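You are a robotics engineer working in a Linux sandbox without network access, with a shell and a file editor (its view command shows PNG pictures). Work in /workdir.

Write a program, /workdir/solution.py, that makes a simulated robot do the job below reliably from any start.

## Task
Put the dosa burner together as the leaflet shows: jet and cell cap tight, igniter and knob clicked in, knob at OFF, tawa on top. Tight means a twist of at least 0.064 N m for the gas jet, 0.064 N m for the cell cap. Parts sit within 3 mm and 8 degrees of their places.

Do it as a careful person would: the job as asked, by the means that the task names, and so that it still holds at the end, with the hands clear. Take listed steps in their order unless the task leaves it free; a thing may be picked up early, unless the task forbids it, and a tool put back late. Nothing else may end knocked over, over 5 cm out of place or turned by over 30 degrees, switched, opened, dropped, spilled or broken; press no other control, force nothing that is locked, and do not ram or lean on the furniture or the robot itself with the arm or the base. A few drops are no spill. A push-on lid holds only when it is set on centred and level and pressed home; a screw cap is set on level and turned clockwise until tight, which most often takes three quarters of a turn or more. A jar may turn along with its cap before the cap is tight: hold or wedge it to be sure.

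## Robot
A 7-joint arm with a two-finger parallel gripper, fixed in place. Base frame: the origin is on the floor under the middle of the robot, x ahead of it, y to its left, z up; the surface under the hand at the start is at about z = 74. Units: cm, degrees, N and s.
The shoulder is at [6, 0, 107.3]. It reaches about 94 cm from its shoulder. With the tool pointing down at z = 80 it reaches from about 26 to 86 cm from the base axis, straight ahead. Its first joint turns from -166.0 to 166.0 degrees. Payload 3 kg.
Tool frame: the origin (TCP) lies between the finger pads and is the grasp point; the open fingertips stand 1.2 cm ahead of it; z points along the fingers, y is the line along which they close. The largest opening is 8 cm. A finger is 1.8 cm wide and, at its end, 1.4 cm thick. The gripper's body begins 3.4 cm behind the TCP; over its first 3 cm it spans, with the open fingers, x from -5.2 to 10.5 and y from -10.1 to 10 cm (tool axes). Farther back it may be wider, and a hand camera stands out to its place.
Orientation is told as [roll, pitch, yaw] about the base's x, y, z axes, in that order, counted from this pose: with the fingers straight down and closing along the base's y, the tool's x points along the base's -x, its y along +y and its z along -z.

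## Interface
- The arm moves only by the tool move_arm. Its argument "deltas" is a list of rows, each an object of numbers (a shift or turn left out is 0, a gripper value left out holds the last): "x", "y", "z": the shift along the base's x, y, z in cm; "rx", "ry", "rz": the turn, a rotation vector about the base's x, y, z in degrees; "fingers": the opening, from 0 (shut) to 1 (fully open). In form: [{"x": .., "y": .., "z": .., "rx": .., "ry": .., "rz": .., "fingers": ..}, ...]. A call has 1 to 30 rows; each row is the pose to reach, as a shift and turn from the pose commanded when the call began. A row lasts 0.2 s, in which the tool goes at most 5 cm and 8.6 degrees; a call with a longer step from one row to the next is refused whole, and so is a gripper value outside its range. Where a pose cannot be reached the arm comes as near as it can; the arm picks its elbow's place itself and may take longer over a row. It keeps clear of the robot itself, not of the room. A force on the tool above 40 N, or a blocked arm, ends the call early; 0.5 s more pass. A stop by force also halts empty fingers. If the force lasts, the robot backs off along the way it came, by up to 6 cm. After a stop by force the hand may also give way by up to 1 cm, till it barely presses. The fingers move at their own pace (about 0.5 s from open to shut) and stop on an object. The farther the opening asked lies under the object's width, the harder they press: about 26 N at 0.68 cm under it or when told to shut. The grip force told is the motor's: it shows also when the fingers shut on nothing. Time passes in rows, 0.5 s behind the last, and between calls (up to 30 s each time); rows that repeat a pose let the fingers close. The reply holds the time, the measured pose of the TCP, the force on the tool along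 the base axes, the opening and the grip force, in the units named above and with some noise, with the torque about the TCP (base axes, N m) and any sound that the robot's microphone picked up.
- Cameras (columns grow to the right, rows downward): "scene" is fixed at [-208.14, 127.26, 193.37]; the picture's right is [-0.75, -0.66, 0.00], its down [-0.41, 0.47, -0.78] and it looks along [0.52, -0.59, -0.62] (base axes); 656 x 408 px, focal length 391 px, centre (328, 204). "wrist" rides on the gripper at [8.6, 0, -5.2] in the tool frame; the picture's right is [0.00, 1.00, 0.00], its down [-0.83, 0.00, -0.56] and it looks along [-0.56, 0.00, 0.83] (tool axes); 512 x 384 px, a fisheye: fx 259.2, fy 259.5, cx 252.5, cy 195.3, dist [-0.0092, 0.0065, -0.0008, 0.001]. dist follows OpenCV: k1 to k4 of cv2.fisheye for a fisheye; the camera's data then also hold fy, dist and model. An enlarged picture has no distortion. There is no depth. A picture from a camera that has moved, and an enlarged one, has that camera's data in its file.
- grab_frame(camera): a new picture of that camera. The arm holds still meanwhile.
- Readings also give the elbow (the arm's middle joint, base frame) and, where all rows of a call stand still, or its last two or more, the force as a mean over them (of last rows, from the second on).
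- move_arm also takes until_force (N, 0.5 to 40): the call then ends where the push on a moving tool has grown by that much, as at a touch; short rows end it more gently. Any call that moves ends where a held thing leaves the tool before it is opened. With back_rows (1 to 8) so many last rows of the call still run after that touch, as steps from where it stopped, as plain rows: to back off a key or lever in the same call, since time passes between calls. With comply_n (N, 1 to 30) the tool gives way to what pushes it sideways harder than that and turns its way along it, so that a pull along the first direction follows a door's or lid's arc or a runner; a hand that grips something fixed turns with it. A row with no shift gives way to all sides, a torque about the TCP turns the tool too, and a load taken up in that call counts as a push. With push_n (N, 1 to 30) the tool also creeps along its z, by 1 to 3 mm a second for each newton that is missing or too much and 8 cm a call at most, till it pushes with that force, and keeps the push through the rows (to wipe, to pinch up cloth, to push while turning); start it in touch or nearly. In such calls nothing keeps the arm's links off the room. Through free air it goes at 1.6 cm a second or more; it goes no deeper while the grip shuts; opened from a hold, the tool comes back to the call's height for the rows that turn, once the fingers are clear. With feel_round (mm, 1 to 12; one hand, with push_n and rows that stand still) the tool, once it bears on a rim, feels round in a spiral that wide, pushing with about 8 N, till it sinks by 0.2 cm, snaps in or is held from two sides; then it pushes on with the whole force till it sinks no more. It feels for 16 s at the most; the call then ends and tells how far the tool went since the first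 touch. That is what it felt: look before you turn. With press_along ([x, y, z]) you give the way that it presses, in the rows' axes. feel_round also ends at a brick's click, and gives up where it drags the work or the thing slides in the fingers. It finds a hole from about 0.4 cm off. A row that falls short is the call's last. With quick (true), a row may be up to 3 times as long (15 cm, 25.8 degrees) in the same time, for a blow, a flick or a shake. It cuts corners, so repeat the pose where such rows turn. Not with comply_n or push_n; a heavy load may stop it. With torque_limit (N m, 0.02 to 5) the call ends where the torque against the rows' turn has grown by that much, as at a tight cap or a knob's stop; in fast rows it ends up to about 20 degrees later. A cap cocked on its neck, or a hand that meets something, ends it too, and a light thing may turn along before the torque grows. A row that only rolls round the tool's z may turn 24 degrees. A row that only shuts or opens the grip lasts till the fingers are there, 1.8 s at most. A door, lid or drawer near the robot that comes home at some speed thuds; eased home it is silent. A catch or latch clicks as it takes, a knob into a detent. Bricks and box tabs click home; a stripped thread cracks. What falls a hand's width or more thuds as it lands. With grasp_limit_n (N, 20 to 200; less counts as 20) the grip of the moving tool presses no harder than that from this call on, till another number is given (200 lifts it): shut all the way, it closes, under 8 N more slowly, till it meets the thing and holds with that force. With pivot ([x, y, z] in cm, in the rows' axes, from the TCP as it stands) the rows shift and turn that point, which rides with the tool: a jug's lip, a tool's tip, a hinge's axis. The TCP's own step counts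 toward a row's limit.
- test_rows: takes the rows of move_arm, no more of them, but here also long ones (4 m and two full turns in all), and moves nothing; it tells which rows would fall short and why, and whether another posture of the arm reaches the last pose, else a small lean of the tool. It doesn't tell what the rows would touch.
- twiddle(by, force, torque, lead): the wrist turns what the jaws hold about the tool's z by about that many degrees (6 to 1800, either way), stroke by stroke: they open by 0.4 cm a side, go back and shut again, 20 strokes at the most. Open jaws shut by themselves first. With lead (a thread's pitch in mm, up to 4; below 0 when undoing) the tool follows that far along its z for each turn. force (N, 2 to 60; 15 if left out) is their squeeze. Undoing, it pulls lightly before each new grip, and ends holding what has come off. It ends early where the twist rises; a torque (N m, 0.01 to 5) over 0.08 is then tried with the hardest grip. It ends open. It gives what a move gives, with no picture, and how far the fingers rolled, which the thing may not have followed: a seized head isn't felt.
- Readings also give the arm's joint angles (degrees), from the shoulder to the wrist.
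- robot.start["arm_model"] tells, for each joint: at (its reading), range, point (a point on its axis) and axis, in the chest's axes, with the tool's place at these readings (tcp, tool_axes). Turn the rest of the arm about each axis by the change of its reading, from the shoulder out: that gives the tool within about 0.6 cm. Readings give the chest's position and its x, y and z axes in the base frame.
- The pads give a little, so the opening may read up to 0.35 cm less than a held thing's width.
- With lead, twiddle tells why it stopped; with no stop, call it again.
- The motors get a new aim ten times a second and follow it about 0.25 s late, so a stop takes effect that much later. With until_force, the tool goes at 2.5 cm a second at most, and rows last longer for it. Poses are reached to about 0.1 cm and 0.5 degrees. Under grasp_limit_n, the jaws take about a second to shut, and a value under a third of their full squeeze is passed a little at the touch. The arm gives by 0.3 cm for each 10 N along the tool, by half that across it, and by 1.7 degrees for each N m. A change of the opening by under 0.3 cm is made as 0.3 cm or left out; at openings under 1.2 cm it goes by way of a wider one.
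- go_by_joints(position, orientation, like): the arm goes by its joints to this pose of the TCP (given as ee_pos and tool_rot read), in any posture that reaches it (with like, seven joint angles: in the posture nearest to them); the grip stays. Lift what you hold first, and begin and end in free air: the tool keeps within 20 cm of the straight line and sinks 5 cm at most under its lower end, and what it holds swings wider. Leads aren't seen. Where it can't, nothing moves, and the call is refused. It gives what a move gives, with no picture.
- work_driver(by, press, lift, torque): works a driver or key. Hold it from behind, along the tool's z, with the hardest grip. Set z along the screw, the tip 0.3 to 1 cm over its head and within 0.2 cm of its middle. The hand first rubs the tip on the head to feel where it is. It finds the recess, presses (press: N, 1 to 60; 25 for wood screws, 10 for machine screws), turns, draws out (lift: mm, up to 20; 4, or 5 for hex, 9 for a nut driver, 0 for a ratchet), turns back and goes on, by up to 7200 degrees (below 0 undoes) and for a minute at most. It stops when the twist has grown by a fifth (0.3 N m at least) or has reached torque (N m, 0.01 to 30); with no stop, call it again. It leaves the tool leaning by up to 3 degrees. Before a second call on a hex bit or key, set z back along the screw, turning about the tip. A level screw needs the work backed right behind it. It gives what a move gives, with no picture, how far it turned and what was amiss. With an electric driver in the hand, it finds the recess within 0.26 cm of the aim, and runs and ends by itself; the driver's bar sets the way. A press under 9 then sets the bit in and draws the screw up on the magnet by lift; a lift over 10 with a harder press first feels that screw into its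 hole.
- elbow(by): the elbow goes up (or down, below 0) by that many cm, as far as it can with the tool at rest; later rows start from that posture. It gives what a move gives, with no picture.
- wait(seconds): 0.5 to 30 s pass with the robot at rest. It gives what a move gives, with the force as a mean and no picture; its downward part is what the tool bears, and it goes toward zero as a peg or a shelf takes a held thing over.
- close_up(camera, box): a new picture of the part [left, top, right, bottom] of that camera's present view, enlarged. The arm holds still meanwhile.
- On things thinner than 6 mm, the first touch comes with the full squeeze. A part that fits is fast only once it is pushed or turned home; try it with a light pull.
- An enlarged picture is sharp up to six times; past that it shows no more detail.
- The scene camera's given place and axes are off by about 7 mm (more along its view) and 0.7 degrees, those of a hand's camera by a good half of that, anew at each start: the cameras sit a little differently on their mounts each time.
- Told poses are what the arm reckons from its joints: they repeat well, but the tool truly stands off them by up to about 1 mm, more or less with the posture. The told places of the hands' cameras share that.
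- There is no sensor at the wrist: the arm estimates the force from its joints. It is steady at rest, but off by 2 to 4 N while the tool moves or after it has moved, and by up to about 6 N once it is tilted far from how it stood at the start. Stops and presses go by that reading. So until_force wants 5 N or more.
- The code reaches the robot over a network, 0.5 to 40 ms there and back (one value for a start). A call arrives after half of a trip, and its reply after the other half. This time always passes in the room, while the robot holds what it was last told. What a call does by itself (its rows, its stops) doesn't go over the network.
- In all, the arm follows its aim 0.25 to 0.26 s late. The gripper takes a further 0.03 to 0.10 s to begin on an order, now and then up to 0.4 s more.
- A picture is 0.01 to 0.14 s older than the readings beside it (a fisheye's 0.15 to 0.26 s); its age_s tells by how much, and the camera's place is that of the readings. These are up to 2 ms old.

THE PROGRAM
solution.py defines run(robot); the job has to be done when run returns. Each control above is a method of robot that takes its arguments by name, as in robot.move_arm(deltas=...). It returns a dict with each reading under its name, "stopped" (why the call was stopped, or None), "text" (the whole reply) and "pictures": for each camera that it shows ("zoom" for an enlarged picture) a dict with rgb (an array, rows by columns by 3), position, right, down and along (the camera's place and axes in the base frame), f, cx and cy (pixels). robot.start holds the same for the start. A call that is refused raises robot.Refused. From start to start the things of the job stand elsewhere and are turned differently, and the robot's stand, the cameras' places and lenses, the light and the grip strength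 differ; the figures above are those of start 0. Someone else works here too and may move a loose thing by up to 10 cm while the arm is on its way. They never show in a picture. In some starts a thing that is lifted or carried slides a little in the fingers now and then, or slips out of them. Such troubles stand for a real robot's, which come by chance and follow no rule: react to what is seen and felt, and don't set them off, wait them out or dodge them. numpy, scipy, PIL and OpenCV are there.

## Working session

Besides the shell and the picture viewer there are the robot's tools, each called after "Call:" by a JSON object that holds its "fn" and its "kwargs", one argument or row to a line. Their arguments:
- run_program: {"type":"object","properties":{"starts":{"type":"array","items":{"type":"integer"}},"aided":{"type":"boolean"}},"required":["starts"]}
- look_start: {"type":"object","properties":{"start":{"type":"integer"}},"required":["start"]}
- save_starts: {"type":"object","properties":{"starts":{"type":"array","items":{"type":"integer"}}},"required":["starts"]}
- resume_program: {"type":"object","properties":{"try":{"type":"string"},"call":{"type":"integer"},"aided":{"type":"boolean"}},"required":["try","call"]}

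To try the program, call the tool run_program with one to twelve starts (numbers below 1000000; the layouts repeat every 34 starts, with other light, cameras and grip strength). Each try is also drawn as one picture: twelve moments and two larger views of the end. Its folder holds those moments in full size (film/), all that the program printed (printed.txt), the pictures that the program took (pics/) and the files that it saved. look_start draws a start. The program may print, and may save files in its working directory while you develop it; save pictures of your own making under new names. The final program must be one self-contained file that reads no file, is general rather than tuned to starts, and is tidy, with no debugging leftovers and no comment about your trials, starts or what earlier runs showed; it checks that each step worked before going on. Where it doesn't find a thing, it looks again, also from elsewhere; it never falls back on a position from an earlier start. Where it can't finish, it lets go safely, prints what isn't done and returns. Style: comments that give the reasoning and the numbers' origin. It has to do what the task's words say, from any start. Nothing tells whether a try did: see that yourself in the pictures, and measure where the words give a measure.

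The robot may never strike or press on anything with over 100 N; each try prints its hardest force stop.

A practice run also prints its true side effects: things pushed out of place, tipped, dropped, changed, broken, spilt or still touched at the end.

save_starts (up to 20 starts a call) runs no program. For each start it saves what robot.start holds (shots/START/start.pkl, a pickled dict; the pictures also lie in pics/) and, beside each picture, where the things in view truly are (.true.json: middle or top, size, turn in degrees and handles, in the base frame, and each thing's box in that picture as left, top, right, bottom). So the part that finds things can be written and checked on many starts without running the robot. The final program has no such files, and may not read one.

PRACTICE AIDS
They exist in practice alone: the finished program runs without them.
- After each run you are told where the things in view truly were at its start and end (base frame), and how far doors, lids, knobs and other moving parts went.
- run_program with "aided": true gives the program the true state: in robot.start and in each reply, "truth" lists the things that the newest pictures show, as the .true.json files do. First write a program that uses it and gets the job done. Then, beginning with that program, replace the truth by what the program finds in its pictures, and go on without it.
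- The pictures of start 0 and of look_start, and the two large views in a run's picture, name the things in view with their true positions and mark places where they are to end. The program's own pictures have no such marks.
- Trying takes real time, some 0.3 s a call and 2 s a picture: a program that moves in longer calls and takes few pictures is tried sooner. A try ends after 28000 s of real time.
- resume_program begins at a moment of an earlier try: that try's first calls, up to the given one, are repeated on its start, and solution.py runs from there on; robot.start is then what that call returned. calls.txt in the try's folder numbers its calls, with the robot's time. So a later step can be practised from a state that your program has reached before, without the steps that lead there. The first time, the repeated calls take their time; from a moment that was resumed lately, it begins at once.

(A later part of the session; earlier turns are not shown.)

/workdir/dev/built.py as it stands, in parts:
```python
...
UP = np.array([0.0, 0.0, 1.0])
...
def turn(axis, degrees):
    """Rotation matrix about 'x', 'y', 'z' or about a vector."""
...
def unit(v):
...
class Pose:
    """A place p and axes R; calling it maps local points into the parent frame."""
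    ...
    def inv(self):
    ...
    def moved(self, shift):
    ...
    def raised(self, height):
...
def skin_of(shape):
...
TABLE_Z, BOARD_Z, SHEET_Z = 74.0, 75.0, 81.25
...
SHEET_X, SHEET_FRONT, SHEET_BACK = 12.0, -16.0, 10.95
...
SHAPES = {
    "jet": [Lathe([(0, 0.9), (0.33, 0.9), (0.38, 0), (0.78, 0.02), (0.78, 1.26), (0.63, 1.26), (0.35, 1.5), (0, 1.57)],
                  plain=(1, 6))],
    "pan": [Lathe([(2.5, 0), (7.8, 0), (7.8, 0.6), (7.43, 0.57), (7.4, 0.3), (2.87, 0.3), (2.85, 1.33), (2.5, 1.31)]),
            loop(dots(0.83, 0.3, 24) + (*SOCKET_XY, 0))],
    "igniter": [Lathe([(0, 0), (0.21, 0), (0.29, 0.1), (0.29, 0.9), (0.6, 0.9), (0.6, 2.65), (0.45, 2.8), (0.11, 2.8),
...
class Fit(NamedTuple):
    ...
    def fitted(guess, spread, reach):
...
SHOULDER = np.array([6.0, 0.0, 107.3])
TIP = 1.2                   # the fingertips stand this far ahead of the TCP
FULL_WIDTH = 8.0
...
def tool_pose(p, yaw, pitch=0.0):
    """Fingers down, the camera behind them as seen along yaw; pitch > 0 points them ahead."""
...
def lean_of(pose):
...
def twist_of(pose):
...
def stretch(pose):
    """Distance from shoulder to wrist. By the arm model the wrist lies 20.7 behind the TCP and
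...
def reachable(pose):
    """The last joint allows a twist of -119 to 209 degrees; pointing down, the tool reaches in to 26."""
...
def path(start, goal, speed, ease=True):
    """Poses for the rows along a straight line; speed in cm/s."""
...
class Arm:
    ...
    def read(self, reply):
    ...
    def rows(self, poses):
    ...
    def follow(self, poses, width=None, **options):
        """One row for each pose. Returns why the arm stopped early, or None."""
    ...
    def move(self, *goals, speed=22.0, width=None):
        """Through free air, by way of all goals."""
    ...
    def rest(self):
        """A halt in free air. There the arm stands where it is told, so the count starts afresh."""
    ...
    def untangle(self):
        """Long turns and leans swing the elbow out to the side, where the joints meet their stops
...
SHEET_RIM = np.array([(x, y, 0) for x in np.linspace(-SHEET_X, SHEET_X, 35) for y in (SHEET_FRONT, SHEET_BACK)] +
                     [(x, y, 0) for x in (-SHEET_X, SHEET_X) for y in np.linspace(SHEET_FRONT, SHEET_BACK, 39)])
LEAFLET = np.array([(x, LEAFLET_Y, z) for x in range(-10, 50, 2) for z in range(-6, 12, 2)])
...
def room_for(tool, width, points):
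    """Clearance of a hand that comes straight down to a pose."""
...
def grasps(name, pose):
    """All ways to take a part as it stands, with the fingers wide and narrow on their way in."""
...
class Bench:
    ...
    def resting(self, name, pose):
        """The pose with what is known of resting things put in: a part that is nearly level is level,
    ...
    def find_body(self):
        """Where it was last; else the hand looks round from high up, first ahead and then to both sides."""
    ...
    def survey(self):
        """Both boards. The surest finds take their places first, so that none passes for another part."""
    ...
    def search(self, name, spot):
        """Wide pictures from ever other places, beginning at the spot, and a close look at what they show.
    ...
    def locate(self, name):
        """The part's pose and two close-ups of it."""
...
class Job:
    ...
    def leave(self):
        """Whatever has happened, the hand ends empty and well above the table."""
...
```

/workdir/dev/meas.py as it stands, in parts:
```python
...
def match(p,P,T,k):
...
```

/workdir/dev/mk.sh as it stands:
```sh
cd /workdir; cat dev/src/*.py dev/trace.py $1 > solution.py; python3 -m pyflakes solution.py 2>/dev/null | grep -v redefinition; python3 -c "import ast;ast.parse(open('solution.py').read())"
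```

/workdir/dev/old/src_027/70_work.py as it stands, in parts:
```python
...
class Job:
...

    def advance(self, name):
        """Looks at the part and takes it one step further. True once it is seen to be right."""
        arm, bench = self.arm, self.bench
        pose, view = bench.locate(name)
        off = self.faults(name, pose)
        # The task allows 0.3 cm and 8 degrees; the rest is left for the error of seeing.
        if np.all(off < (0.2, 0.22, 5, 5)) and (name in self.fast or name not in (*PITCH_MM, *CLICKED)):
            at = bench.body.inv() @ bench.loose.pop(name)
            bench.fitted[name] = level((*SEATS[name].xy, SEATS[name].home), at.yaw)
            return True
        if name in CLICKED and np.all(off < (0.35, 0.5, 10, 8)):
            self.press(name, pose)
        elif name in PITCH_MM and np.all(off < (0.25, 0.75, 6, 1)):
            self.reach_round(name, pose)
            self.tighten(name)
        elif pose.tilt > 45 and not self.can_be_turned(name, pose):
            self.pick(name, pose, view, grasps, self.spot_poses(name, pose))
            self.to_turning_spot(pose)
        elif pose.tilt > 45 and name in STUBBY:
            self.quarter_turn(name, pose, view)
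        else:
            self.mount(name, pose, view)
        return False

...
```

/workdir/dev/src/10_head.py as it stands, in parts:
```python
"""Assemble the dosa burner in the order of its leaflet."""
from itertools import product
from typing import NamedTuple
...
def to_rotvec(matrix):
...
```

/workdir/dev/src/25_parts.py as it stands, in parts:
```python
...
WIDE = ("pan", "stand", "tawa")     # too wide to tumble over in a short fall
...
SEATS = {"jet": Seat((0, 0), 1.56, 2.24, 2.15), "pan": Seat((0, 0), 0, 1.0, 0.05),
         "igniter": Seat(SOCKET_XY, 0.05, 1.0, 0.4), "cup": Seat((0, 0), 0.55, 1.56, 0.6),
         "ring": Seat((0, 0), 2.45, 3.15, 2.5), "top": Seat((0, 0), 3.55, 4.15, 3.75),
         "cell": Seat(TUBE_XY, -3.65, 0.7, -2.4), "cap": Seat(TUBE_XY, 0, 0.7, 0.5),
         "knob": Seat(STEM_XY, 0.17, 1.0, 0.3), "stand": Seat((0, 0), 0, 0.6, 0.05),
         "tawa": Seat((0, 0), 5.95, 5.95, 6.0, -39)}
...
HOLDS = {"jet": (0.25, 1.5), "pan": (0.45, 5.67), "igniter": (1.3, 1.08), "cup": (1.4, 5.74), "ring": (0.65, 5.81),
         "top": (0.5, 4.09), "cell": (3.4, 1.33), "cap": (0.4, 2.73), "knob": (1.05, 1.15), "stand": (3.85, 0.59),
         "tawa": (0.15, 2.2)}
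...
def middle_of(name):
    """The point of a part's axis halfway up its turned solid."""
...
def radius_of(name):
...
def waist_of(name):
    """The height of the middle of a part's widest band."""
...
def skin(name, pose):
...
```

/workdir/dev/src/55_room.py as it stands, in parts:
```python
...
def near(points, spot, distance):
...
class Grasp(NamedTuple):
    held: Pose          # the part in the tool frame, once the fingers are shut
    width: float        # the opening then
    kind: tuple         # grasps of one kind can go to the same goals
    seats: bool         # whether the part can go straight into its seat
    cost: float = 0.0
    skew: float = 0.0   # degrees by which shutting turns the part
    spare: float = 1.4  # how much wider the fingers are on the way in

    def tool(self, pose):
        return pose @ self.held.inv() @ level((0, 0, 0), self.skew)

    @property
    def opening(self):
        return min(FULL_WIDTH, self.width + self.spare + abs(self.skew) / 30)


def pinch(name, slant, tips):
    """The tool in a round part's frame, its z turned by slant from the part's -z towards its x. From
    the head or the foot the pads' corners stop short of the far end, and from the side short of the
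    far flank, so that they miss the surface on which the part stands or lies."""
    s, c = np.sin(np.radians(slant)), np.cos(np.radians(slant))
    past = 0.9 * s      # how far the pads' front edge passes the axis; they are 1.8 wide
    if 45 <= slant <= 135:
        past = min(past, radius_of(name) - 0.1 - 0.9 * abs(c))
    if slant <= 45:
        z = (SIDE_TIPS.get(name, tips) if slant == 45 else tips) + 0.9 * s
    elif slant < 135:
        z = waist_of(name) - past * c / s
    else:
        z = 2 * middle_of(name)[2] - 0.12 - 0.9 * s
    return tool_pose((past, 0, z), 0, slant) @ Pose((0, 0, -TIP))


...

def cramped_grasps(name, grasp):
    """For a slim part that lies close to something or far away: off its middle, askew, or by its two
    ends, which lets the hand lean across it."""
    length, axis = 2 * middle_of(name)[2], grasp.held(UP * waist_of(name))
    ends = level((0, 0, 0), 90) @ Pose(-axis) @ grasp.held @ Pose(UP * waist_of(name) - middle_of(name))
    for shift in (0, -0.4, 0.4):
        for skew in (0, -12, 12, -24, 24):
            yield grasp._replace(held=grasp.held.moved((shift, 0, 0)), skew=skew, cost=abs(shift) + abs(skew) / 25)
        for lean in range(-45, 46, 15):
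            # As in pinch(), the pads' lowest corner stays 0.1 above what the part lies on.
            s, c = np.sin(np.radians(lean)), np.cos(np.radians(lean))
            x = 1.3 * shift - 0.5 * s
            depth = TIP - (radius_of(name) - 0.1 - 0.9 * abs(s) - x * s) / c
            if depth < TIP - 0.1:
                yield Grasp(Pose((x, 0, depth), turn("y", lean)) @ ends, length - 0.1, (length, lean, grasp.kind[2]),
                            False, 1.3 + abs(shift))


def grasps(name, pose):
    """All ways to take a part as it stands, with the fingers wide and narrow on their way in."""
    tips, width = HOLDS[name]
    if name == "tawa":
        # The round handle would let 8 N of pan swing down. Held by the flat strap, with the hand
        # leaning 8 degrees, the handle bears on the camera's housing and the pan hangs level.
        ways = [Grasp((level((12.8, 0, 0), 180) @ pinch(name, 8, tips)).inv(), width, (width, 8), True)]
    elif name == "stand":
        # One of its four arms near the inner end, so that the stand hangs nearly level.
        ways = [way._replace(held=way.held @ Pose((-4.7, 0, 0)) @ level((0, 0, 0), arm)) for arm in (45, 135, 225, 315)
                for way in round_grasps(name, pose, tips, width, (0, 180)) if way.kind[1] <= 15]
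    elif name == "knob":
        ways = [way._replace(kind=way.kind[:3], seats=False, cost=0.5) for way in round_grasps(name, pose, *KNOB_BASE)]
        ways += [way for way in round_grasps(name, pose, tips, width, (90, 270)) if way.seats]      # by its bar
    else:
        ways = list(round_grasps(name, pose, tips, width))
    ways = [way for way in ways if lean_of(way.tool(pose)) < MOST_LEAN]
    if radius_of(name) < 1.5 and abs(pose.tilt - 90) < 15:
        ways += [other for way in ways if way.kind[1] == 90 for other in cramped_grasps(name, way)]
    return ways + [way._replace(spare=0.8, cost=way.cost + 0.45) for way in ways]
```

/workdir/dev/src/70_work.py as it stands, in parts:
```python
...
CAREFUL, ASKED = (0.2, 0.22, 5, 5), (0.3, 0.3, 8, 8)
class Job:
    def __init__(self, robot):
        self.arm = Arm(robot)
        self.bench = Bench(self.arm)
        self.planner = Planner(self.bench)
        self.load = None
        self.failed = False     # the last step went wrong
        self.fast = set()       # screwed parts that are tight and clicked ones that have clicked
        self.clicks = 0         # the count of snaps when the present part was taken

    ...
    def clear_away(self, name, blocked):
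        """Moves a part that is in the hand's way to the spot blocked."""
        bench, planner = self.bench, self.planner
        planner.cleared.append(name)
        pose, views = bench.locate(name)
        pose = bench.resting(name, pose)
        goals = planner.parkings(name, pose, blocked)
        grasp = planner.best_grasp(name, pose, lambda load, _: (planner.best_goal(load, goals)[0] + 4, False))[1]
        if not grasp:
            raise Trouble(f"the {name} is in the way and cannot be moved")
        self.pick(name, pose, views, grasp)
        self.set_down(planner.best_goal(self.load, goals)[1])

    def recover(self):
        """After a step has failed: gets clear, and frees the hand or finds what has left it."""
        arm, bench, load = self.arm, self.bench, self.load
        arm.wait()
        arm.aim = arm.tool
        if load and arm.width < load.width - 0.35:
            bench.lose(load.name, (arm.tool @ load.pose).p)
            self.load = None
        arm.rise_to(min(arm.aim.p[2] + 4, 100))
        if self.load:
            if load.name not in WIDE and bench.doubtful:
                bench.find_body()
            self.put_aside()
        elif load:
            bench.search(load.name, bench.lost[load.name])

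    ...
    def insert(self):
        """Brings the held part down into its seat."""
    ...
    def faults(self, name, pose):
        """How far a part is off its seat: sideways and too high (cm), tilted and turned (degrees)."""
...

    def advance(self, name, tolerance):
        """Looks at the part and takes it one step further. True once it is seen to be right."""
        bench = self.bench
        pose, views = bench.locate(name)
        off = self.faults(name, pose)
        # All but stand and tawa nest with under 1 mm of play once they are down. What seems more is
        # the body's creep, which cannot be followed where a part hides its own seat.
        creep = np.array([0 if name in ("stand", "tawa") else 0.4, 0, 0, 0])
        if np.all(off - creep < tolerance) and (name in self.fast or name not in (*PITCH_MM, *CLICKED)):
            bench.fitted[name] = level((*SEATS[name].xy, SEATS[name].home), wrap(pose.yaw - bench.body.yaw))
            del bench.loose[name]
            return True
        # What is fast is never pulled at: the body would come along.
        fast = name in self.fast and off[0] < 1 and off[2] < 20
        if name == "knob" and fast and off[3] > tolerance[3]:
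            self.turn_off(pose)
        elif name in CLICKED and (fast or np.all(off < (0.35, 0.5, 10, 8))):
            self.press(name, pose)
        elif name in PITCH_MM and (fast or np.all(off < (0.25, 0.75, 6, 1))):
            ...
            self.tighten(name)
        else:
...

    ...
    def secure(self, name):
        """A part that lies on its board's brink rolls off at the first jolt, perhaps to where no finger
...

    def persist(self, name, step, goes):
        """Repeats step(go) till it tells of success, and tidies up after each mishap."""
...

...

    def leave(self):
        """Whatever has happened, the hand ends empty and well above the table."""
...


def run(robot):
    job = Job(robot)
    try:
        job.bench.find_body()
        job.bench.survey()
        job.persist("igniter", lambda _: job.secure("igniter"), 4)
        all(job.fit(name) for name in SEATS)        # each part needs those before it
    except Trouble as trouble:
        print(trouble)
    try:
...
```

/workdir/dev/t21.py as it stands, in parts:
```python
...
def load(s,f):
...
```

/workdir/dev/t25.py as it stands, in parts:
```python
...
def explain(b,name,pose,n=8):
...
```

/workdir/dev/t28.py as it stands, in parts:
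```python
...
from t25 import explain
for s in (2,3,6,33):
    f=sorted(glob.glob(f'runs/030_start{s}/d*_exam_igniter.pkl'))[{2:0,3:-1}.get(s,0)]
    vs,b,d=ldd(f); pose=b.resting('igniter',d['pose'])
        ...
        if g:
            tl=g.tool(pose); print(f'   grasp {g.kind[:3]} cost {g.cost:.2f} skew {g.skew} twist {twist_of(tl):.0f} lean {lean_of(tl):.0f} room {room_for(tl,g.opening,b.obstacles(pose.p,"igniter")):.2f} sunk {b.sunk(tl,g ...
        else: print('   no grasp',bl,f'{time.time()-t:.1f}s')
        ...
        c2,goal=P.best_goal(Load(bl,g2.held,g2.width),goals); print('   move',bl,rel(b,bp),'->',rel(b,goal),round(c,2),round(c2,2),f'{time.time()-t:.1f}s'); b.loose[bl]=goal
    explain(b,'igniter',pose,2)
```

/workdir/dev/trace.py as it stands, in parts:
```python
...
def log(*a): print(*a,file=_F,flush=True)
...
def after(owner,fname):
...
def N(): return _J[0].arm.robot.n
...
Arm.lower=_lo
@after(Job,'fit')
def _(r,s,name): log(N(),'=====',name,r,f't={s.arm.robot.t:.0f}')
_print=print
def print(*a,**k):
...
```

View /workdir/dev/m.png

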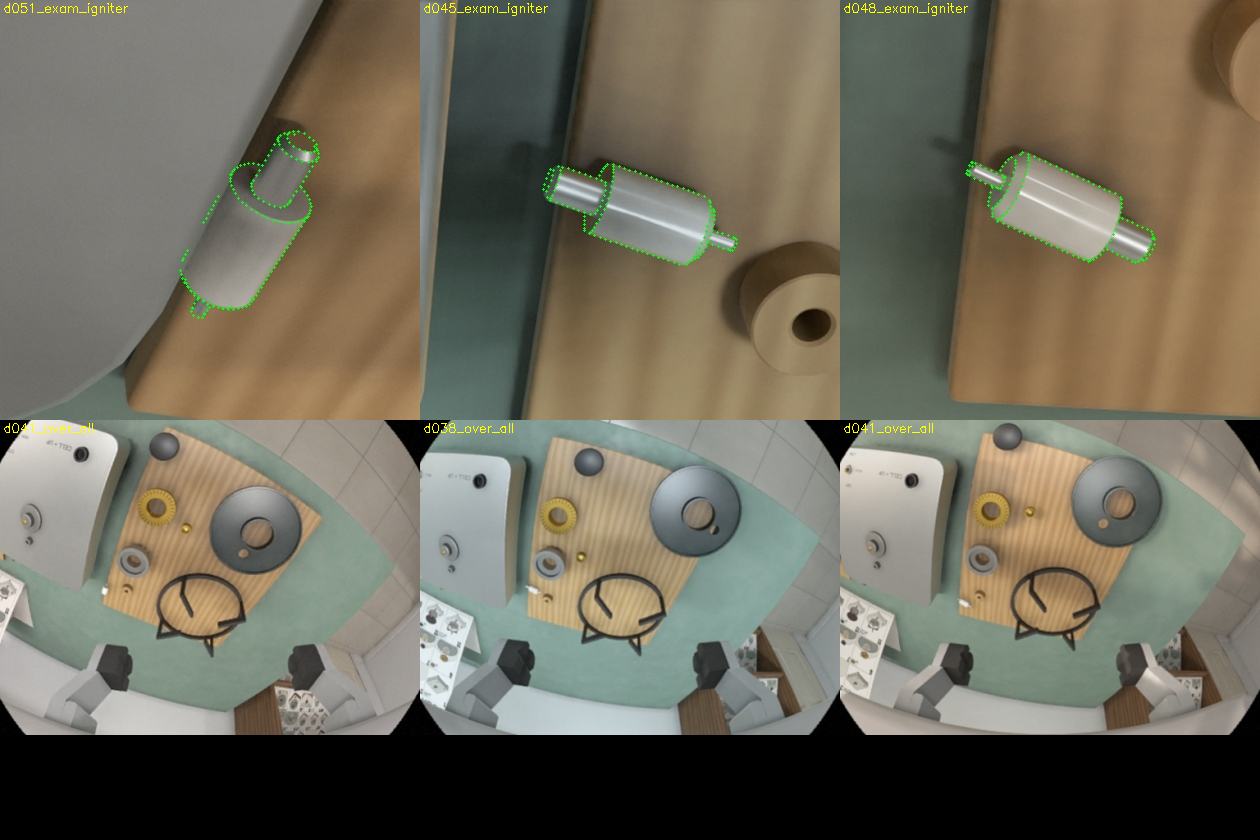

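```bash
cd /workdir && cat > dev/t31.py <<'E'
import glob,re
for d in sorted(glob.glob('runs/0[23][038]_start*')):
    try: T=open(d+'/trace.txt').read().split('\n'); L=open(d+'/log.txt').read().split('\n')
    except: continue
    for l in T:
        m=re.match(r'(\d+) look2 knob',l)
        if m:
            n=int(m.group(1)); out=[]
            for x in L[n+1:n+6]:
                z=re.search(r'ee_pos: \[(.*?)\].*contact_force: \[(.*?)\].*width: ([\d.]+)',x)
                if z: out.append(f"{x.split()[1][:4]} z{z.group(1).split()[-1]} F{z.group(2).split()[-1]} w{z.group(3)}")
            print(d[5:],*out,sep=' | ')
E
python3 dev/t31.py; grep -h "lower True tips -" runs/033_*/trace.txt | head -20
```

```text
028_start0 | move z77.34 F-0.1 w2.59 | move z77.46 F-0.1 w2.59 | wait z77.45 F-0.1 w2.59 | move z77.57 F-0.1 w2.59 | move z77.56 F-0.1 w1.12
028_start5 | move z77.35 F0.8 w2.6 | move z77.44 F0.0 w2.6 | wait z77.43 F0.0 w2.6 | move z77.55 F0.3 w2.6 | move z77.55 F0.0 w1.12
028_start8 | move z77.27 F1.1 w2.52 | wait z77.28 F1.0 w2.52 | move z77.28 F1.0 w2.52 | move z77.27 F0.6 w1.12 | wait z77.27 F0.8 w1.12
030_start11 | move z77.31 F2.5 w2.53 | wait z77.31 F2.3 w2.55 | move z77.31 F4.2 w2.55 | move z77.33 F4.4 w1.14 | wait z77.33 F4.4 w1.14
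030_start2 | move z77.32 F3.6 w2.54 | wait z77.32 F4.3 w2.54 | move z77.32 F6.9 w2.54 | move z77.32 F7.9 w1.12 | wait z77.32 F7.4 w1.12
030_start22 | move z77.33 F1.0 w2.55 | wait z77.33 F1.1 w2.55 | move z77.32 F3.5 w2.55 | move z77.34 F3.2 w1.1 | wait z77.34 F3.6 w1.1
033_start3 | move z77.36 F2.8 w2.6 | move z77.46 F1.0 w2.6 | wait z77.45 F1.0 w2.6 | move z77.57 F0.9 w2.6 | move z77.56 F1.0 w1.12
033_start33 | move z77.37 F2.9 w2.62 | wait z77.37 F3.3 w2.62 | move z77.37 F4.8 w2.59 | move z77.39 F0.5 w2.13 | wait z77.42 F0.6 w2.13
033_start33 | move z77.39 F-1.4 w2.57 | move z77.46 F-1.3 w2.57 | wait z77.45 F-1.3 w2.57 | move z77.58 F-1.1 w2.57 | move z77.58 F-1.0 w1.11
033_start36 | move z77.35 F0.7 w2.55 | move z77.45 F0.1 w2.55 | wait z77.44 F0.0 w2.55 | move z77.53 F0.3 w2.55 | move z77.53 F0.4 w1.12
033_start44 | move z77.33 F0.9 w2.54 | move z77.42 F-0.1 w2.54 | wait z77.42 F-0.1 w2.54 | move z77.51 F-0.8 w2.54 | move z77.5 F-0.7 w1.11
033_start49 | move z77.33 F2.6 w2.55 | move z77.43 F2.5 w2.55 | wait z77.43 F2.6 w2.55 | move z77.43 F2.6 w2.55 | move z77.54 F1.9 w1.09
033_start53 | move z77.34 F3.0 w2.57 | move z77.45 F2.3 w2.57 | wait z77.44 F2.3 w2.57 | move z77.53 F0.0 w2.57 | move z77.53 F0.0 w1.13
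033_start57 | move z77.34 F1.2 w2.52 | move z77.44 F0.7 w2.52 | wait z77.43 F0.8 w2.52 | move z77.54 F0.7 w2.52 | move z77.54 F0.7 w1.13
033_start6 | move z77.34 F0.5 w2.54 | wait z77.34 F0.6 w2.54 | move z77.34 F3.9 w2.54 | move z77.35 F2.4 w1.13 | wait z77.35 F1.8 w1.13
033_start6 | move z83.89 F-1.6 w2.54 | wait z83.9 F-1.2 w2.54 | move z83.85 F0.6 w2.54 | move z83.87 F-1.0 w1.13 | wait z83.87 F-1.2 w1.13
033_start60 | move z77.31 F2.3 w2.6 | wait z77.31 F3.3 w2.59 | move z77.3 F3.2 w2.6 | move z77.32 F3.6 w1.13 | wait z77.32 F3.7 w1.13
465   lower True tips -5.09 twist 35 lean 0
455   lower True tips -5.06 twist 34 lean 0
460   lower True tips -5.10 twist 30 lean 0
398   lower True tips -5.12 twist 30 lean 0
487   lower True tips -5.12 twist 42 lean 0
448   lower True tips -5.11 twist 37 lean 0
424   lower True tips -5.11 twist 45 lean 0
```

```bash
cd /workdir && cat > dev/summ.py <<'E'
import sys,re,glob
for d in sys.argv[1:]:
    T=open(d+'/trace.txt').read().split('\n'); out=[]; cur=[]
    for l in T:
        if 'grasp ' in l: cur.append('S' if 'SPOT' in l else 'g')
        elif 'CLEARED' in l: cur.append('['+l.split()[2]+']')
        elif '!!!!' in l: cur.append('!')
        elif 'MOVED' in l: cur.append('m')
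        elif 'LOST' in l: cur.append('L')
        elif 'feel_round' in l: cur.append('f')
        elif 'DOUBT' in l: cur.append('D')
        elif re.match(r'\d+ body',l): cur.append('B')
        elif '=====' in l:
            w=l.split(); c=''.join(cur); cur=[]
            if c!='g' or w[3]!='True': out.append(f"{w[2]}:{c[:24]}{'' if w[3]=='True' else ' FAIL'}")
    print(d.split('/')[-1],*out,re.findall(r't=\d+','\n'.join(T))[-1:])
E
python3 dev/summ.py runs/033_*; sed -n '/===== cap/,/===== knob/p' runs/033_start6/trace.txt | cut -c1-170; sed -n '/===== knob/,/===== stand/p' runs/033_start53/trace.txt | cut -c1-170
```

```text
033_start16 jet:B!!!![stand]g igniter:!!!!!!!!!!!!!!!! FAIL ['t=450']
033_start3 jet:BLLL[stand]g igniter:Sg knob:gf ['t=901']
033_start33 jet:Bg igniter:[stand]Sg knob:g!gf ['t=892']
033_start36 jet:B[stand]g igniter:Sg ring:g!Lg knob:gf ['t=913']
033_start44 jet:Bg igniter:Sg knob:gf ['t=836']
033_start49 jet:B[stand]g! pan:g!Lg igniter:Sgf cup:gf knob:gf ['t=992']
033_start51 jet:B!!!!g igniter:!!!!!!!!!!!!!!!! FAIL ['t=410']
033_start53 jet:B[stand]g igniter:Sg knob:gf stand:g!Lg ['t=912']
033_start57 jet:BSg igniter:gf knob:gf tawa:g!LLg!g ['t=968']
033_start6 jet:B[stand]g igniter:Sgf cup:gf knob:gfgf ['t=943']
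033_start60 jet:B[stand]g igniter:Sg knob:gf ['t=880']
033_start9 jet:B!!!!g igniter:LLLLL!!!!!!!!!!!!!!!! FAIL ['t=501']
440 ===== cap True t=735
447 exam knob [ 37.11 -17.83  -6.16] tilt 1.5 yaw -3.3 m 0.55 w 8.7 T [ 37.1 -17.8  -6.2] 0 -2 twist 3 cpu 2 
      grasp 1.1 (0, 0) skew 0.0 twist 36 lean 0 open 2.5 cost 0.0 room 0.99 sunk 0.00 seat cpu 0
450 look2 knob [-0.01 -0.    0.11] m 0.65
460 inhand knob  [ 0.01  0.03 -0.01] [ 0.02  0.13 -0.21] m 0.55 w 1.13
464   lower True [  7.27 -12.3    0.8 ] tilt 0.1 yaw -0.2 twist 10 lean 0
      465 move_arm {'push_n': 9, 'feel_round': 2, 'press_along': [0, 0, -1]} [48.93, 33.67, 83.87] [1.5, -2.2, 4.0]  stopped in row 5: it sank and bears again, or is held
      body  [0. 0.] 0.37 n 14
477 exam knob [  7.65 -12.58   0.31] tilt 0.6 yaw -0.1 m 0.54 w 8.5 T [  7.6 -12.6   0.2] 0 -1 twist 3 cpu 4 SEATED
      grasp 1.1 (0, 0) skew 0.0 twist 11 lean 0 open 2.5 cost 0.0 room 0.72 sunk 0.00 seat cpu 0
480 look2 knob [-0.01 -0.02  0.05] m 0.65
490 inhand knob  [ 0.05  0.01 -0.07] [ 0.03 -1.91  0.28] m 0.54 w 1.13
      body  [ 0.21 -0.16] 0.43 n 92
494   lower True [  7.2  -12.24   1.13] tilt 0.1 yaw -0.1 twist 11 lean 2
      495 move_arm {'push_n': 9, 'feel_round': 2, 'press_along': [0, 0, -1]} [48.92, 33.62, 83.89] [-2.1, 1.7, 1.7]  stopped in row 5: it sank and bears again, or is held
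      body  [0. 0.] 0.22 n 16
507 exam knob [  7.38 -12.39   0.32] tilt 1.5 yaw 0.2 m 0.56 w 8.8 T [  7.4 -12.4   0.2] 0 -0 twist 3 cpu 4 SEATED
513   lower True tips 2.80 twist 11 lean 0
      514 move_arm {'push_n': 15} [48.95, 33.63, 85.22] [-2.4, -2.0, 15.2]  
      515 move_arm {'push_n': 23} [48.93, 33.62, 85.14] [-2.9, -4.9, 22.6] snap 
      body  [0. 0.] 0.26 n 16
525 exam knob [  7.43 -12.45   0.26] tilt 2.5 yaw -0.9 m 0.56 w 8.8 T [  7.4 -12.4   0.2] 0 -0 twist 3 cpu 4 SEATED
525 ===== knob True t=847
492 ===== knob True t=782
499 exam stand [-38.13   8.02  -6.23] tilt 0.5 yaw 74.3 m 0.47 w 9.2 T [-38.1   7.9  -6.2] 0 -16 twist 2 cpu 1 
      grasp 0.6 (0, 0) skew 0.0 twist 5 lean 0 open 2.0 cost 0.0 room 3.00 sunk 0.00 seat cpu 0
502 look2 stand [-0.01  0.    0.02] m 0.47
      510 move_arm {} [33.1, 74.54, 87.81] [-0.2, -0.9, 0.3]  stopped in row 3: the held thing left the tool; the commanded pose is now the measured one
510 !!!! stand: the arm stopped on its way: stopped in row 3: the held thing left the tool; the commanded pose is now the measured one
511 LOST stand [-38.16   7.99   1.45]
515 spots stand 0.34[-38.    7.7  -6.3]0 0.04[-27.7   7.2  -6.2]0 0.02[-43.    0.1  -6.3]0 0.02[-36.8  23.   -7.3]0 T [-38.    7.7  -6.2] 0 -16 cpu 3
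522 exam stand [-38.04   7.75  -6.2 ] tilt 0.2 yaw 74.3 m 0.52 w 10.1 T [-38.    7.7  -6.2] 0 -16 twist 2 cpu 1 
529 exam stand [-38.04   7.74  -6.18] tilt 0.1 yaw 74.3 m 0.52 w 10.1 T [-38.    7.7  -6.2] 0 -16 twist 2 cpu 1 
      grasp 0.6 (0, 0) skew 0.0 twist 5 lean 0 open 2.0 cost 0.0 room 3.00 sunk 0.00 seat cpu 0
532 look2 stand [ 0.   -0.    0.07] m 0.46
543 inhand stand  [ 0.   -0.03 -0.08] [-0.2   0.55 -0.25] m 0.39 w 0.59
547   lower True [-0.06  0.04  0.02] tilt 0.2 yaw 0.1 twist -45 lean 1
558 exam stand [-0.07  0.02  0.06] tilt 0.1 yaw 89.9 m 0.43 w 8.1 T [-0.1 -0.  -0. ] 0 -90 twist 3 cpu 4 SEATED
558 ===== stand True t=860
```

```bash
cd /workdir && cp -r dev/src dev/old/src_033 && python3 - <<'E'
def sub(f,a,b):
    s=open(f).read(); assert s.count(a)==1,(f,a,s.count(a)); open(f,'w').write(s.replace(a,b))
def between(f,a,b,new):
    s=open(f).read(); i=s.index(a); j=s.index(b,i) if b else len(s); open(f,'w').write(s[:i]+new+s[j:])
f='dev/src/55_room.py'
between(f,"    skew: float = 0.0","def pinch",'''    askew: Pose = Pose()    # how the tool stands off that until the fingers have shut and set the part square
    spare: float = 1.4      # how much wider the fingers are on the way in

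    def tool(self, pose):
        return pose @ self.held.inv() @ self.askew

    @property
    def opening(self):
        return min(FULL_WIDTH, self.width + self.spare)


''')
between(f,"def cramped_grasps","def grasps",'''def end_grasps(name, across):
    """By the two ends of a part that lies, given the upright grasp across it. So the hand can lean across it."""
    length = 2 * middle_of(name)[2]
    square = Pose(R=turn("z", 90) @ across.held.R) @ Pose(-middle_of(name))
    for lean in range(-30, 31, 15):
        # As in pinch(), the pads' lowest corner stays 0.1 above the surface. The axis is near that corner.
        s, c = np.sin(np.radians(lean)), np.cos(np.radians(lean))
        past = (radius_of(name) - 0.1 - 0.9 * abs(s) + 0.85 * s * s) / c
        held = Pose((0.85 * s, 0, TIP - past), turn("y", lean)) @ square
        yield Grasp(held, length - 0.1, (length, lean, across.kind[2]), False, 1.3)


def eased(name, pose, grasp, skews):
    """For a slim part that lies close to something or far away: the grasp off the pads' middle, turned
    about the vertical, or with the hand rolled about the part. Each degree of roll gains 0.3 of reach."""
    up = grasp.tool(pose).R.T @ UP
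    along, centre = unit(np.cross((0, 1, 0), up)), grasp.held(UP * waist_of(name))
    for skew, roll in product(skews, (0, -4, 4, -8, 8)):
        askew = Pose(centre, turn(up, skew) @ turn(along, roll)) @ Pose(-centre)
        for shift in (0, -0.4, 0.4):
            yield grasp._replace(held=grasp.held.moved(shift * along), askew=askew, spare=grasp.spare + abs(skew) / 30,
                                 cost=grasp.cost + abs(shift) + abs(skew) / 25)


''')
between(f,"        ways += [other for way in ways if way.kind[1] == 90",None,'''        ends = [end for way in ways if way.kind[1] == 90 for end in end_grasps(name, way)]
        ways = [way for way in ways if abs(way.kind[1] - 90) > 30] + \\
               [other for way in ways if abs(way.kind[1] - 90) <= 30
                for other in eased(name, pose, way, (0, -12, 12, -24, 24))] + \\
               [other for way in ends for other in eased(name, pose, way, (0,))]
    return ways + [way._replace(spare=way.spare - 0.6, cost=way.cost + 0.45) for way in ways]
''')
sub('dev/src/25_parts.py','"knob": (1.05, 1.15)','"knob": (1.35, 1.15)')

f='dev/src/70_work.py'
sub(f,"        self.failed = False     # the last step went wrong\n","        self.failed = False     # the last step went wrong\n        self.shaken = False     # a heavy part has had a mishap since the loose fits were looked at\n")
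sub(f,"        arm.aim = arm.tool\n        if load and","        arm.aim = arm.tool\n        self.shaken |= bool(load) and load.name in WIDE\n        if load and")
sub(f,'''        pose, views = bench.locate(name)
        off = self.faults(name, pose)
''','''        pose, views = bench.locate(name)
        if 0.3 < self.faults(name, pose)[0] < 1.2 and pose.tilt < 5:     # or has the body slid, and the part with it?
            bench.find_body()
            bench.loose[name] = pose
        off = self.faults(name, pose)
''')
between(f,"    def persist","    def leave",'''    def reopen(self):
        """A heavy part may have knocked what can be shifted or turned. Those steps count as open
        again, so that they get another look, once the tawa is out of the way."""
        bench = self.bench
        if "tawa" in bench.loose and len(near(skin("tawa", bench.loose["tawa"]), bench.body.p, 9.5)):
            return self.clear_away("tawa", None)
        for name in {"top", "knob", "stand"} & set(bench.fitted):
            bench.loose[name] = bench.body @ bench.fitted.pop(name)
        self.shaken = False

    def open_steps(self):
        return [name for name in SEATS if name not in self.bench.fitted]

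    def assemble(self):
        """The leaflet's steps in their order, with a tidying up after each mishap. A part on its head
        takes five goes, so sixteen leave room for mishaps."""
        goes = dict.fromkeys(SEATS, 0)
        checks = 4      # goes at making the igniter safe
        while self.open_steps() and goes[name := self.open_steps()[0]] < 16:
            goes[name] += not checks
            try:
                if self.failed:
                    self.recover()
                self.arm.untangle()
                if self.bench.doubtful:
                    self.bench.find_body()
                self.failed = False
                if checks:
                    checks -= 1
                    checks *= not self.secure("igniter")
                elif self.shaken:
                    self.reopen()
                elif self.advance(name, CAREFUL if goes[name] <= 5 else ASKED):
                    goes[name] = 0
            except Trouble as trouble:
                print(f"{name}: {trouble}")
                self.failed = True
                if isinstance(trouble, Missing):
                    break

''')
E
sed -n '/def secure/,$p' dev/src/70_work.py | head -5; python3 -V
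```

```text
    def secure(self, name):
        """A part that lies on its board's brink rolls off at the first jolt, perhaps to where no finger
        reaches. It waits on the turning spot instead. True once it is safe."""
        pose, views = self.bench.locate(name)
        if not self.bench.on_the_brink(name, pose):
Python 3.13.15
```

```bash
cd /workdir && cat > dev/ed.py <<'E'
def sub(f,a,b):
    f=f if '/' in f else 'dev/src/'+f
    s=open(f).read(); assert s.count(a)==1,(f,a,s.count(a)); open(f,'w').write(s.replace(a,b))
def between(f,a,b,new):
    f=f if '/' in f else 'dev/src/'+f
    s=open(f).read(); i=s.index(a); j=s.index(b,i) if b else len(s); open(f,'w').write(s[:i]+new+s[j:])
E
python3 - <<'E'
import sys; sys.path.insert(0,'dev'); from ed import *
f='70_work.py'
between(f,"    def assemble","    def leave",'''    def attempt(self, name, step):
        """One go at step(name), after tidying up what the last one has left. True if it is done."""
        self.goes[name] += 1
        try:
            if self.failed:
                self.recover()
            self.arm.untangle()
            if self.bench.doubtful:
                self.bench.find_body()
            self.failed = False
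            return self.reopen() if self.shaken else step(name)
        except Trouble as trouble:
            print(f"{name}: {trouble}")
            self.failed = True
            self.goes[name] += 7 * isinstance(trouble, Missing)     # two whole searches are enough
            return False

    def assemble(self):
        """The leaflet's steps in their order. A part on its head takes five goes; sixteen leave room for mishaps."""
        self.bench.find_body()
        self.bench.survey()
        while self.goes["igniter"] < 4:
            if self.attempt("igniter", self.secure):
                break
        self.goes.clear()
        while self.open_steps() and self.goes[self.open_steps()[0]] < 16:
            self.attempt(self.open_steps()[0], self.advance)

''')
between(f,"def run(robot)",None,'''def run(robot):
    job = Job(robot)
    for stage in (job.assemble, job.leave):
        try:
            stage()
        except Trouble as trouble:
            print(trouble)
    print(f"not done: {', '.join(job.open_steps())}" if job.open_steps() else "the burner is assembled")
''')
sub(f,"    def advance(self, name, tolerance):","    def advance(self, name):")
sub(f,"        off = self.faults(name, pose)\n","        off, tolerance = self.faults(name, pose), CAREFUL if self.goes[name] <= 5 else ASKED\n")
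sub(f,"            del bench.loose[name]\n","            del bench.loose[name], self.goes[name]\n")
sub(f,"        self.failed = False     # the last step","        self.goes = Counter()   # at each open step\n        self.failed = False     # the last step")
sub('10_head.py',"from itertools import product","from collections import Counter\nfrom itertools import product")
t='dev/trace.py'
sub(t,"""@after(Job,'fit')
def _(r,s,name): log(N(),'=====',name,r,f't={s.arm.robot.t:.0f}')""","""@after(Job,'advance')
def _(r,s,name):
    if r: log(N(),'=====',name,r,f't={s.arm.robot.t:.0f}')
@after(Job,'reopen')
def _(r,s): log(N(),'REOPEN',s.open_steps())""")
sub(t,"skew {g.skew}","askew {to_rotvec(g.askew.R).round(0)}")
sub('dev/t25.py',"skew {g.skew}","askew {to_rotvec(g.askew.R).round(0)}")
sub('dev/t28.py',"skew {g.skew}","askew {to_rotvec(g.askew.R).round(0)}")
sub('dev/t28.py',"""for s in (2,3,6,33):
    f=sorted(glob.glob(f'runs/030_start{s}/d*_exam_igniter.pkl'))[{2:0,3:-1}.get(s,0)]""","""for s in sys.argv[1:]:
    f=sorted(glob.glob(f'runs/{s}/d*_exam_igniter.pkl'))[0]""")
sub('dev/t28.py',"    explain(b,'igniter',pose,2)\n","")
sub('dev/t28.py',"""lean {lean_of(tl):.0f} room""","""lean {lean_of(tl):.0f} stretch {stretch(tl):.1f} open {g.opening:.1f} room""")
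E
bash dev/mk.sh; python3 dev/t28.py 033_start{9,16,51,6,33,36,44,49,53,57,60}
```

```text
033_start9 [-15.17  10.67  -5.67] tilt 90.0 yaw -92.3 stand [-34.42   8.18  -6.46] tilt 0.0 yaw 90.5 holder None dist 82.06463957047559
    the hand cannot get at it
033_start16 [-13.75   8.13  -5.67] tilt 90.0 yaw -14.6 stand [-33.52   8.5   -6.27] tilt 0.0 yaw 90.4 holder None dist 83.63971465966708
   grasp (1.08, 75, 180) cost 0.93 askew [-11.   1. -10.] twist -99 lean 17 stretch 70.6 open 2.3 room 0.21 sunk 0.39 False None 1.0s
033_start51 [-19.01  12.18  -5.67] tilt 90.0 yaw 161.9 stand [-35.09   5.77  -6.29] tilt 0.0 yaw 94.8 holder None dist 84.82235548000153
   grasp (1.08, 105, 180) cost 1.33 askew [ 11.  -1. -10.] twist 75 lean 17 stretch 71.0 open 2.3 room 0.21 sunk 0.39 False None 0.5s
033_start6 [-23.52  12.78  -5.67] tilt 90.0 yaw -74.6 stand [-35.92   9.97  -6.37] tilt 0.0 yaw 90.4 holder None dist 84.74925379951954
   grasp (1.08, 105, 180) cost 0.45 askew [8. 0. 2.] twist 180 lean 17 stretch 70.9 open 1.9 room 0.66 sunk 0.36 False None 1.0s
033_start33 [-22.95   9.41  -5.67] tilt 90.0 yaw -107.2 stand [-34.27   8.86  -6.34] tilt 0.0 yaw 90.4 holder None dist 83.45807880088704
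   no grasp stand 1.1s
   move stand [-34.27   8.86  -6.25] tilt 0.0 yaw 90.4 -> [-38.32   4.17  -6.25] tilt 0.0 yaw 75.4 4.37 0.34 0.1s
   grasp (1.08, 105, 180) cost 0.48 askew [-3. -0. 12.] twist 131 lean 15 stretch 68.0 open 2.9 room 0.77 sunk 0.02 False None 1.0s
033_start36 [-23.65   9.69  -5.67] tilt 90.0 yaw -142.6 stand [-35.21  10.86  -6.31] tilt 0.0 yaw 81.1 holder None dist 78.47488218831123
   grasp (1.08, 75, 180) cost 0.48 askew [ 3. -0. 12.] twist 92 lean 15 stretch 68.9 open 2.9 room 1.47 sunk 0.02 False None 4.1s
033_start44 [-21.76  15.31  -5.67] tilt 90.0 yaw 137.5 stand [-35.45   9.52  -6.45] tilt 0.0 yaw 84.9 holder None dist 85.10904973701008
   grasp (1.08, 75, 180) cost 0.96 askew [ 6.  0. 23.] twist 11 lean 15 stretch 67.6 open 3.3 room 0.40 sunk 0.02 False None 1.2s
033_start49 [-25.09  13.57  -5.67] tilt 90.0 yaw -137.2 stand [-37.08  10.48  -6.36] tilt 0.0 yaw 83.0 holder None dist 83.57673744861637
   grasp (1.08, 90, 180) cost 0.45 askew [8. 0. 0.] twist 120 lean 8 stretch 71.0 open 1.9 room 0.92 sunk 0.36 False None 1.5s
033_start53 [-20.7   10.43  -5.67] tilt 90.0 yaw 33.2 stand [-33.97   6.56  -6.28] tilt 0.0 yaw 89.4 holder None dist 84.03215714585363
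   grasp (1.08, 90, 0) cost 0.00 askew [4. 0. 0.] twist 110 lean 4 stretch 70.8 open 2.5 room 0.15 sunk 0.21 False None 1.9s
033_start57 [-15.02  11.62  -5.67] tilt 90.0 yaw 71.1 stand [-33.82   7.91  -6.23] tilt 0.0 yaw 81.4 holder None dist 78.25918235030177
   grasp (np.float64(3.4), -30, 180) cost 1.30 askew [0. 0. 0.] twist 68 lean 30 stretch 69.3 open 4.7 room 1.24 sunk 0.02 False None 1.3s
033_start60 [-16.11  18.67  -5.67] tilt 90.0 yaw 103.5 stand [-33.78  13.7   -6.38] tilt 0.0 yaw 87.5 holder None dist 82.0965509127689
   grasp (1.08, 90, 180) cost 0.48 askew [-0.  0. 12.] twist -12 lean 0 stretch 69.1 open 2.9 room 0.93 sunk 0.02 False None 1.4s
```

```bash
cd /workdir && cat > dev/t32.py <<'E'
import sys,glob,time; sys.path.insert(0,'dev'); from lib import *
for s in (9,16,51):
    f=sorted(glob.glob(f'runs/033_start{s}/d*_exam_igniter.pkl'))[0]
    vs,b,d=ldd(f); pose=b.resting('igniter',d['pose']); name='igniter'
    m=pose(middle_of(name)); print(s,b.body.inv()(m),'r',np.linalg.norm((m-SHOULDER)[:2]).round(2),'upright stretch',round(stretch(tool_pose(m+UP*.7,0)),2))
    parts={k:p(skin_of(SHAPES[k])) for k,p in b.loose.items() if k!=name}; parts['body']=b.body(SHEET_RIM); parts['leaf']=b.body(LEAFLET)
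    pts=np.r_[parts['body'],parts['leaf']]; rows=[]
    for g in grasps(name,pose):
        t=g.tool(pose); sunk=b.sunk(t,g.opening); room=room_for(t.raised(min(sunk,.4)),g.opening,pts)
        if room>0 and sunk<.5: rows.append((stretch(t),room,g,t,sunk))
    for st,room,g,t,sunk in sorted(rows,key=lambda r:r[0]+2*r[4])[:9]:
        who=min(parts,key=lambda k:room_for(t.raised(sunk),g.opening,parts[k]))
        print(f'   stretch {st:.1f} room {room:.2f} {who} {room_for(t.raised(sunk),g.opening,parts[who]):.2f} kind {g.kind[0]:.1f} {g.kind[1:3]} cost {g.cost:.1f} askew {to_rotvec(g.askew.R).round(0)} open {g.opening:.1f} twist {twist_of(t):.0f} lean {lean_of(t):.0f} sunk {sunk:.2f}')
E
python3 dev/t32.py; python3 - <<'E'
import pickle,glob
f=sorted(glob.glob('/workdir/shots/*/start.pkl'))[0]; d=pickle.load(open(f,'rb'))
for j in d['arm_model']['joints'] if isinstance(d['arm_model'],dict) and 'joints' in d['arm_model'] else [d['arm_model']]: print(j)
E
```

```text
9 [-15.101  12.372  -5.673] r 80.34 upright stretch 72.28
   stretch 72.0 room 0.06 body 0.07 kind 1.1 (90, 180) cost 1.4 askew [ -8.   2. -24.] open 2.7 twist 189 lean 8 sunk 0.41
   stretch 72.0 room 0.06 body 0.11 kind 1.1 (90, 180) cost 1.0 askew [ -8.   2. -24.] open 3.3 twist 189 lean 8 sunk 0.46
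   stretch 72.4 room 0.52 body 0.52 kind 3.4 (15, 180) cost 2.2 askew [-4.  0.  1.] open 4.1 twist -106 lean 16 sunk 0.28
   stretch 72.4 room 0.20 body 0.20 kind 3.4 (-15, 0) cost 2.2 askew [4. 0. 1.] open 4.1 twist 74 lean 16 sunk 0.28
   stretch 72.4 room 0.54 body 0.54 kind 3.4 (15, 180) cost 1.7 askew [-4.  0.  1.] open 4.7 twist -106 lean 16 sunk 0.30
   stretch 72.4 room 0.22 body 0.22 kind 3.4 (-15, 0) cost 1.7 askew [4. 0. 1.] open 4.7 twist 74 lean 16 sunk 0.30
   stretch 72.5 room 0.63 body 0.63 kind 3.4 (15, 180) cost 1.8 askew [-4.  0.  1.] open 4.1 twist -106 lean 16 sunk 0.28
   stretch 72.5 room 0.31 body 0.31 kind 3.4 (-15, 0) cost 1.8 askew [4. 0. 1.] open 4.1 twist 74 lean 16 sunk 0.28
   stretch 72.5 room 0.65 body 0.65 kind 3.4 (15, 180) cost 1.3 askew [-4.  0.  1.] open 4.7 twist -106 lean 16 sunk 0.30
16 [-15.395   8.56   -5.674] r 80.22 upright stretch 72.17
   stretch 69.7 room 0.31 body 0.32 kind 1.1 (75, 0) cost 1.8 askew [ 14.  -2. -21.] open 2.7 twist 92 lean 17 sunk 0.41
   stretch 69.7 room 0.38 stand 0.38 kind 1.1 (75, 180) cost 1.8 askew [-14.   2. -21.] open 2.7 twist -88 lean 17 sunk 0.41
   stretch 69.7 room 0.31 body 0.36 kind 1.1 (75, 0) cost 1.4 askew [ 14.  -2. -21.] open 3.3 twist 92 lean 17 sunk 0.46
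   stretch 69.7 room 0.38 body 0.39 kind 1.1 (75, 180) cost 1.4 askew [-14.   2. -21.] open 3.3 twist -88 lean 17 sunk 0.46
   stretch 70.0 room 1.35 cup 0.02 kind 1.1 (60, 0) cost 1.8 askew [ 19.  -2. -17.] open 2.7 twist 92 lean 31 sunk 0.41
   stretch 70.0 room 1.35 cup 0.06 kind 1.1 (60, 0) cost 1.4 askew [ 19.  -2. -17.] open 3.3 twist 92 lean 31 sunk 0.46
   stretch 70.2 room 1.69 cup 0.01 kind 1.1 (60, 0) cost 1.4 askew [ 19.  -2. -17.] open 2.7 twist 91 lean 31 sunk 0.41
   stretch 70.2 room 1.69 cup 0.04 kind 1.1 (60, 0) cost 1.0 askew [ 19.  -2. -17.] open 3.3 twist 91 lean 31 sunk 0.46
   stretch 70.3 room 1.90 cup -0.00 kind 1.1 (60, 0) cost 1.8 askew [ 19.  -2. -17.] open 2.7 twist 91 lean 31 sunk 0.41
51 [-17.39   11.651  -5.674] r 80.27 upright stretch 72.21
   stretch 69.6 room 0.16 body 0.16 kind 1.1 (90, 0) cost 0.9 askew [ -8.   1. -12.] open 2.3 twist -104 lean 8 sunk 0.39
   stretch 69.6 room 0.16 body 0.16 kind 1.1 (90, 0) cost 0.5 askew [ -8.   1. -12.] open 2.9 twist -104 lean 8 sunk 0.43
   stretch 69.8 room 0.07 body 0.07 kind 1.1 (90, 0) cost 0.5 askew [-8.  0. -0.] open 1.9 twist -116 lean 8 sunk 0.36
   stretch 69.8 room 0.55 body 0.55 kind 1.1 (90, 0) cost 1.3 askew [ -8.   1. -12.] open 2.3 twist -104 lean 8 sunk 0.39
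   stretch 69.8 room 0.07 body 0.07 kind 1.1 (90, 0) cost 0.0 askew [-8.  0. -0.] open 2.5 twist -116 lean 8 sunk 0.40
   stretch 69.8 room 1.06 stand 0.14 kind 1.1 (105, 0) cost 1.8 askew [-14.   2. -21.] open 2.7 twist -93 lean 17 sunk 0.41
   stretch 69.8 room 0.65 body 0.67 kind 1.1 (105, 180) cost 1.8 askew [ 14.  -2. -21.] open 2.7 twist 87 lean 17 sunk 0.41
   stretch 69.8 room 0.55 body 0.55 kind 1.1 (90, 0) cost 0.9 askew [ -8.   1. -12.] open 2.9 twist -104 lean 8 sunk 0.43
   stretch 69.9 room 0.06 body 0.06 kind 1.1 (90, 0) cost 1.3 askew [-8. -1. 12.] open 2.3 twist -128 lean 8 sunk 0.39
{'at': [11.49, -21.21, 0.61, 140.17, 0.29, 61.0, 11.89], 'range': [[-164.0, 164.0], [-99.0, 99.0], [-164.0, 164.0], [6.0, 174.0], [-164.0, 164.0], [-33.0, 179.0], [-209.0, 119.0]], 'point': [[6.0, 0.0, 0.0], [6.0, 0.0, 0.0], [-5.2, -2.28, 29.46], [2.31, -0.66, 32.44], [39.09, 7.15, 21.07], [39.09, 7.15, 21.07], [47.71, 8.97, 10.38]], 'axis': [[0.0, 0.0, 1.0], [-0.1991, 0.98, 0.0], [-0.3546, -0.0721, 0.9323], [-0.2089, 0.9779, -0.0039], [0.8561, 0.1809, -0.4842], [-0.2064, 0.9785, 0.0006], [0.0006, 0.0008, -1.0]], 'slides': [False, False, False, False, False, False, False], 'tcp': [47.71, 8.98, 0.38], 'tool_axes': [[-1.0, -0.0004, -0.0006], [-0.0004, 1.0, 0.0008], [0.0006, 0.0008, -1.0]]}
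```

```bash
cd /workdir && cat > dev/x_probe.py <<'E'
def _run(robot):
    job=Job(robot); b=job.bench; arm=job.arm; b.find_body()
    def probe(tag,xy,yaw):
        t=tool_pose(b.body((*xy,-0.5+0)),b.body.yaw+yaw)
        if not reachable(t): return log(tag,'unreachable')
        arm.move(Pose(np.r_[t.p[:2],max(arm.aim.p[2],SHEET_Z+2.2)],t.R),width=0); arm.move(t.raised(2.7)); arm.rest()
        arm.follow(path(arm.aim,t.raised(-1.8),3,ease=False),until_force=6) or None
        hit=arm.tool.p[2]>t.p[2]-1.6
        if not hit: hit=bool(arm.follow(path(arm.aim,Pose(np.r_[t.p[:2],75.6],t.R),1.5,ease=False),until_force=6))
        q=b.body.inv()(arm.tool.p); log(tag,'at',q[:2],'behind TCP',round(-q[2],2) if hit else 'free')
        arm.aim=arm.tool; arm.move(arm.aim.raised(SHEET_Z+2.2-arm.aim.p[2]),speed=10)
    for d in (1.4,1.8,2.2,2.6,3.0,3.4,4.0,4.6,5.0,5.5): probe(f'box d={d}',(0,SHEET_FRONT-d),90)
    for d in (0.4,0.8,1.2,1.6,2.0,2.4): probe(f'corner d={d}',(SHEET_X+d*.707,SHEET_FRONT-d*.707),135)
    for x in (12,13,14,15,16): probe(f'box beside x={x-12}',(x,SHEET_FRONT-3.6),90)
    for d in (2.2,2.6,3.0,3.6,4.5,6,8,10): probe(f'camera d={d}',(0,SHEET_FRONT-d),270)
    b.find_body(); job.leave()
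E
bash dev/mk.sh dev/x_probe.py
```

```text
(no output)
```

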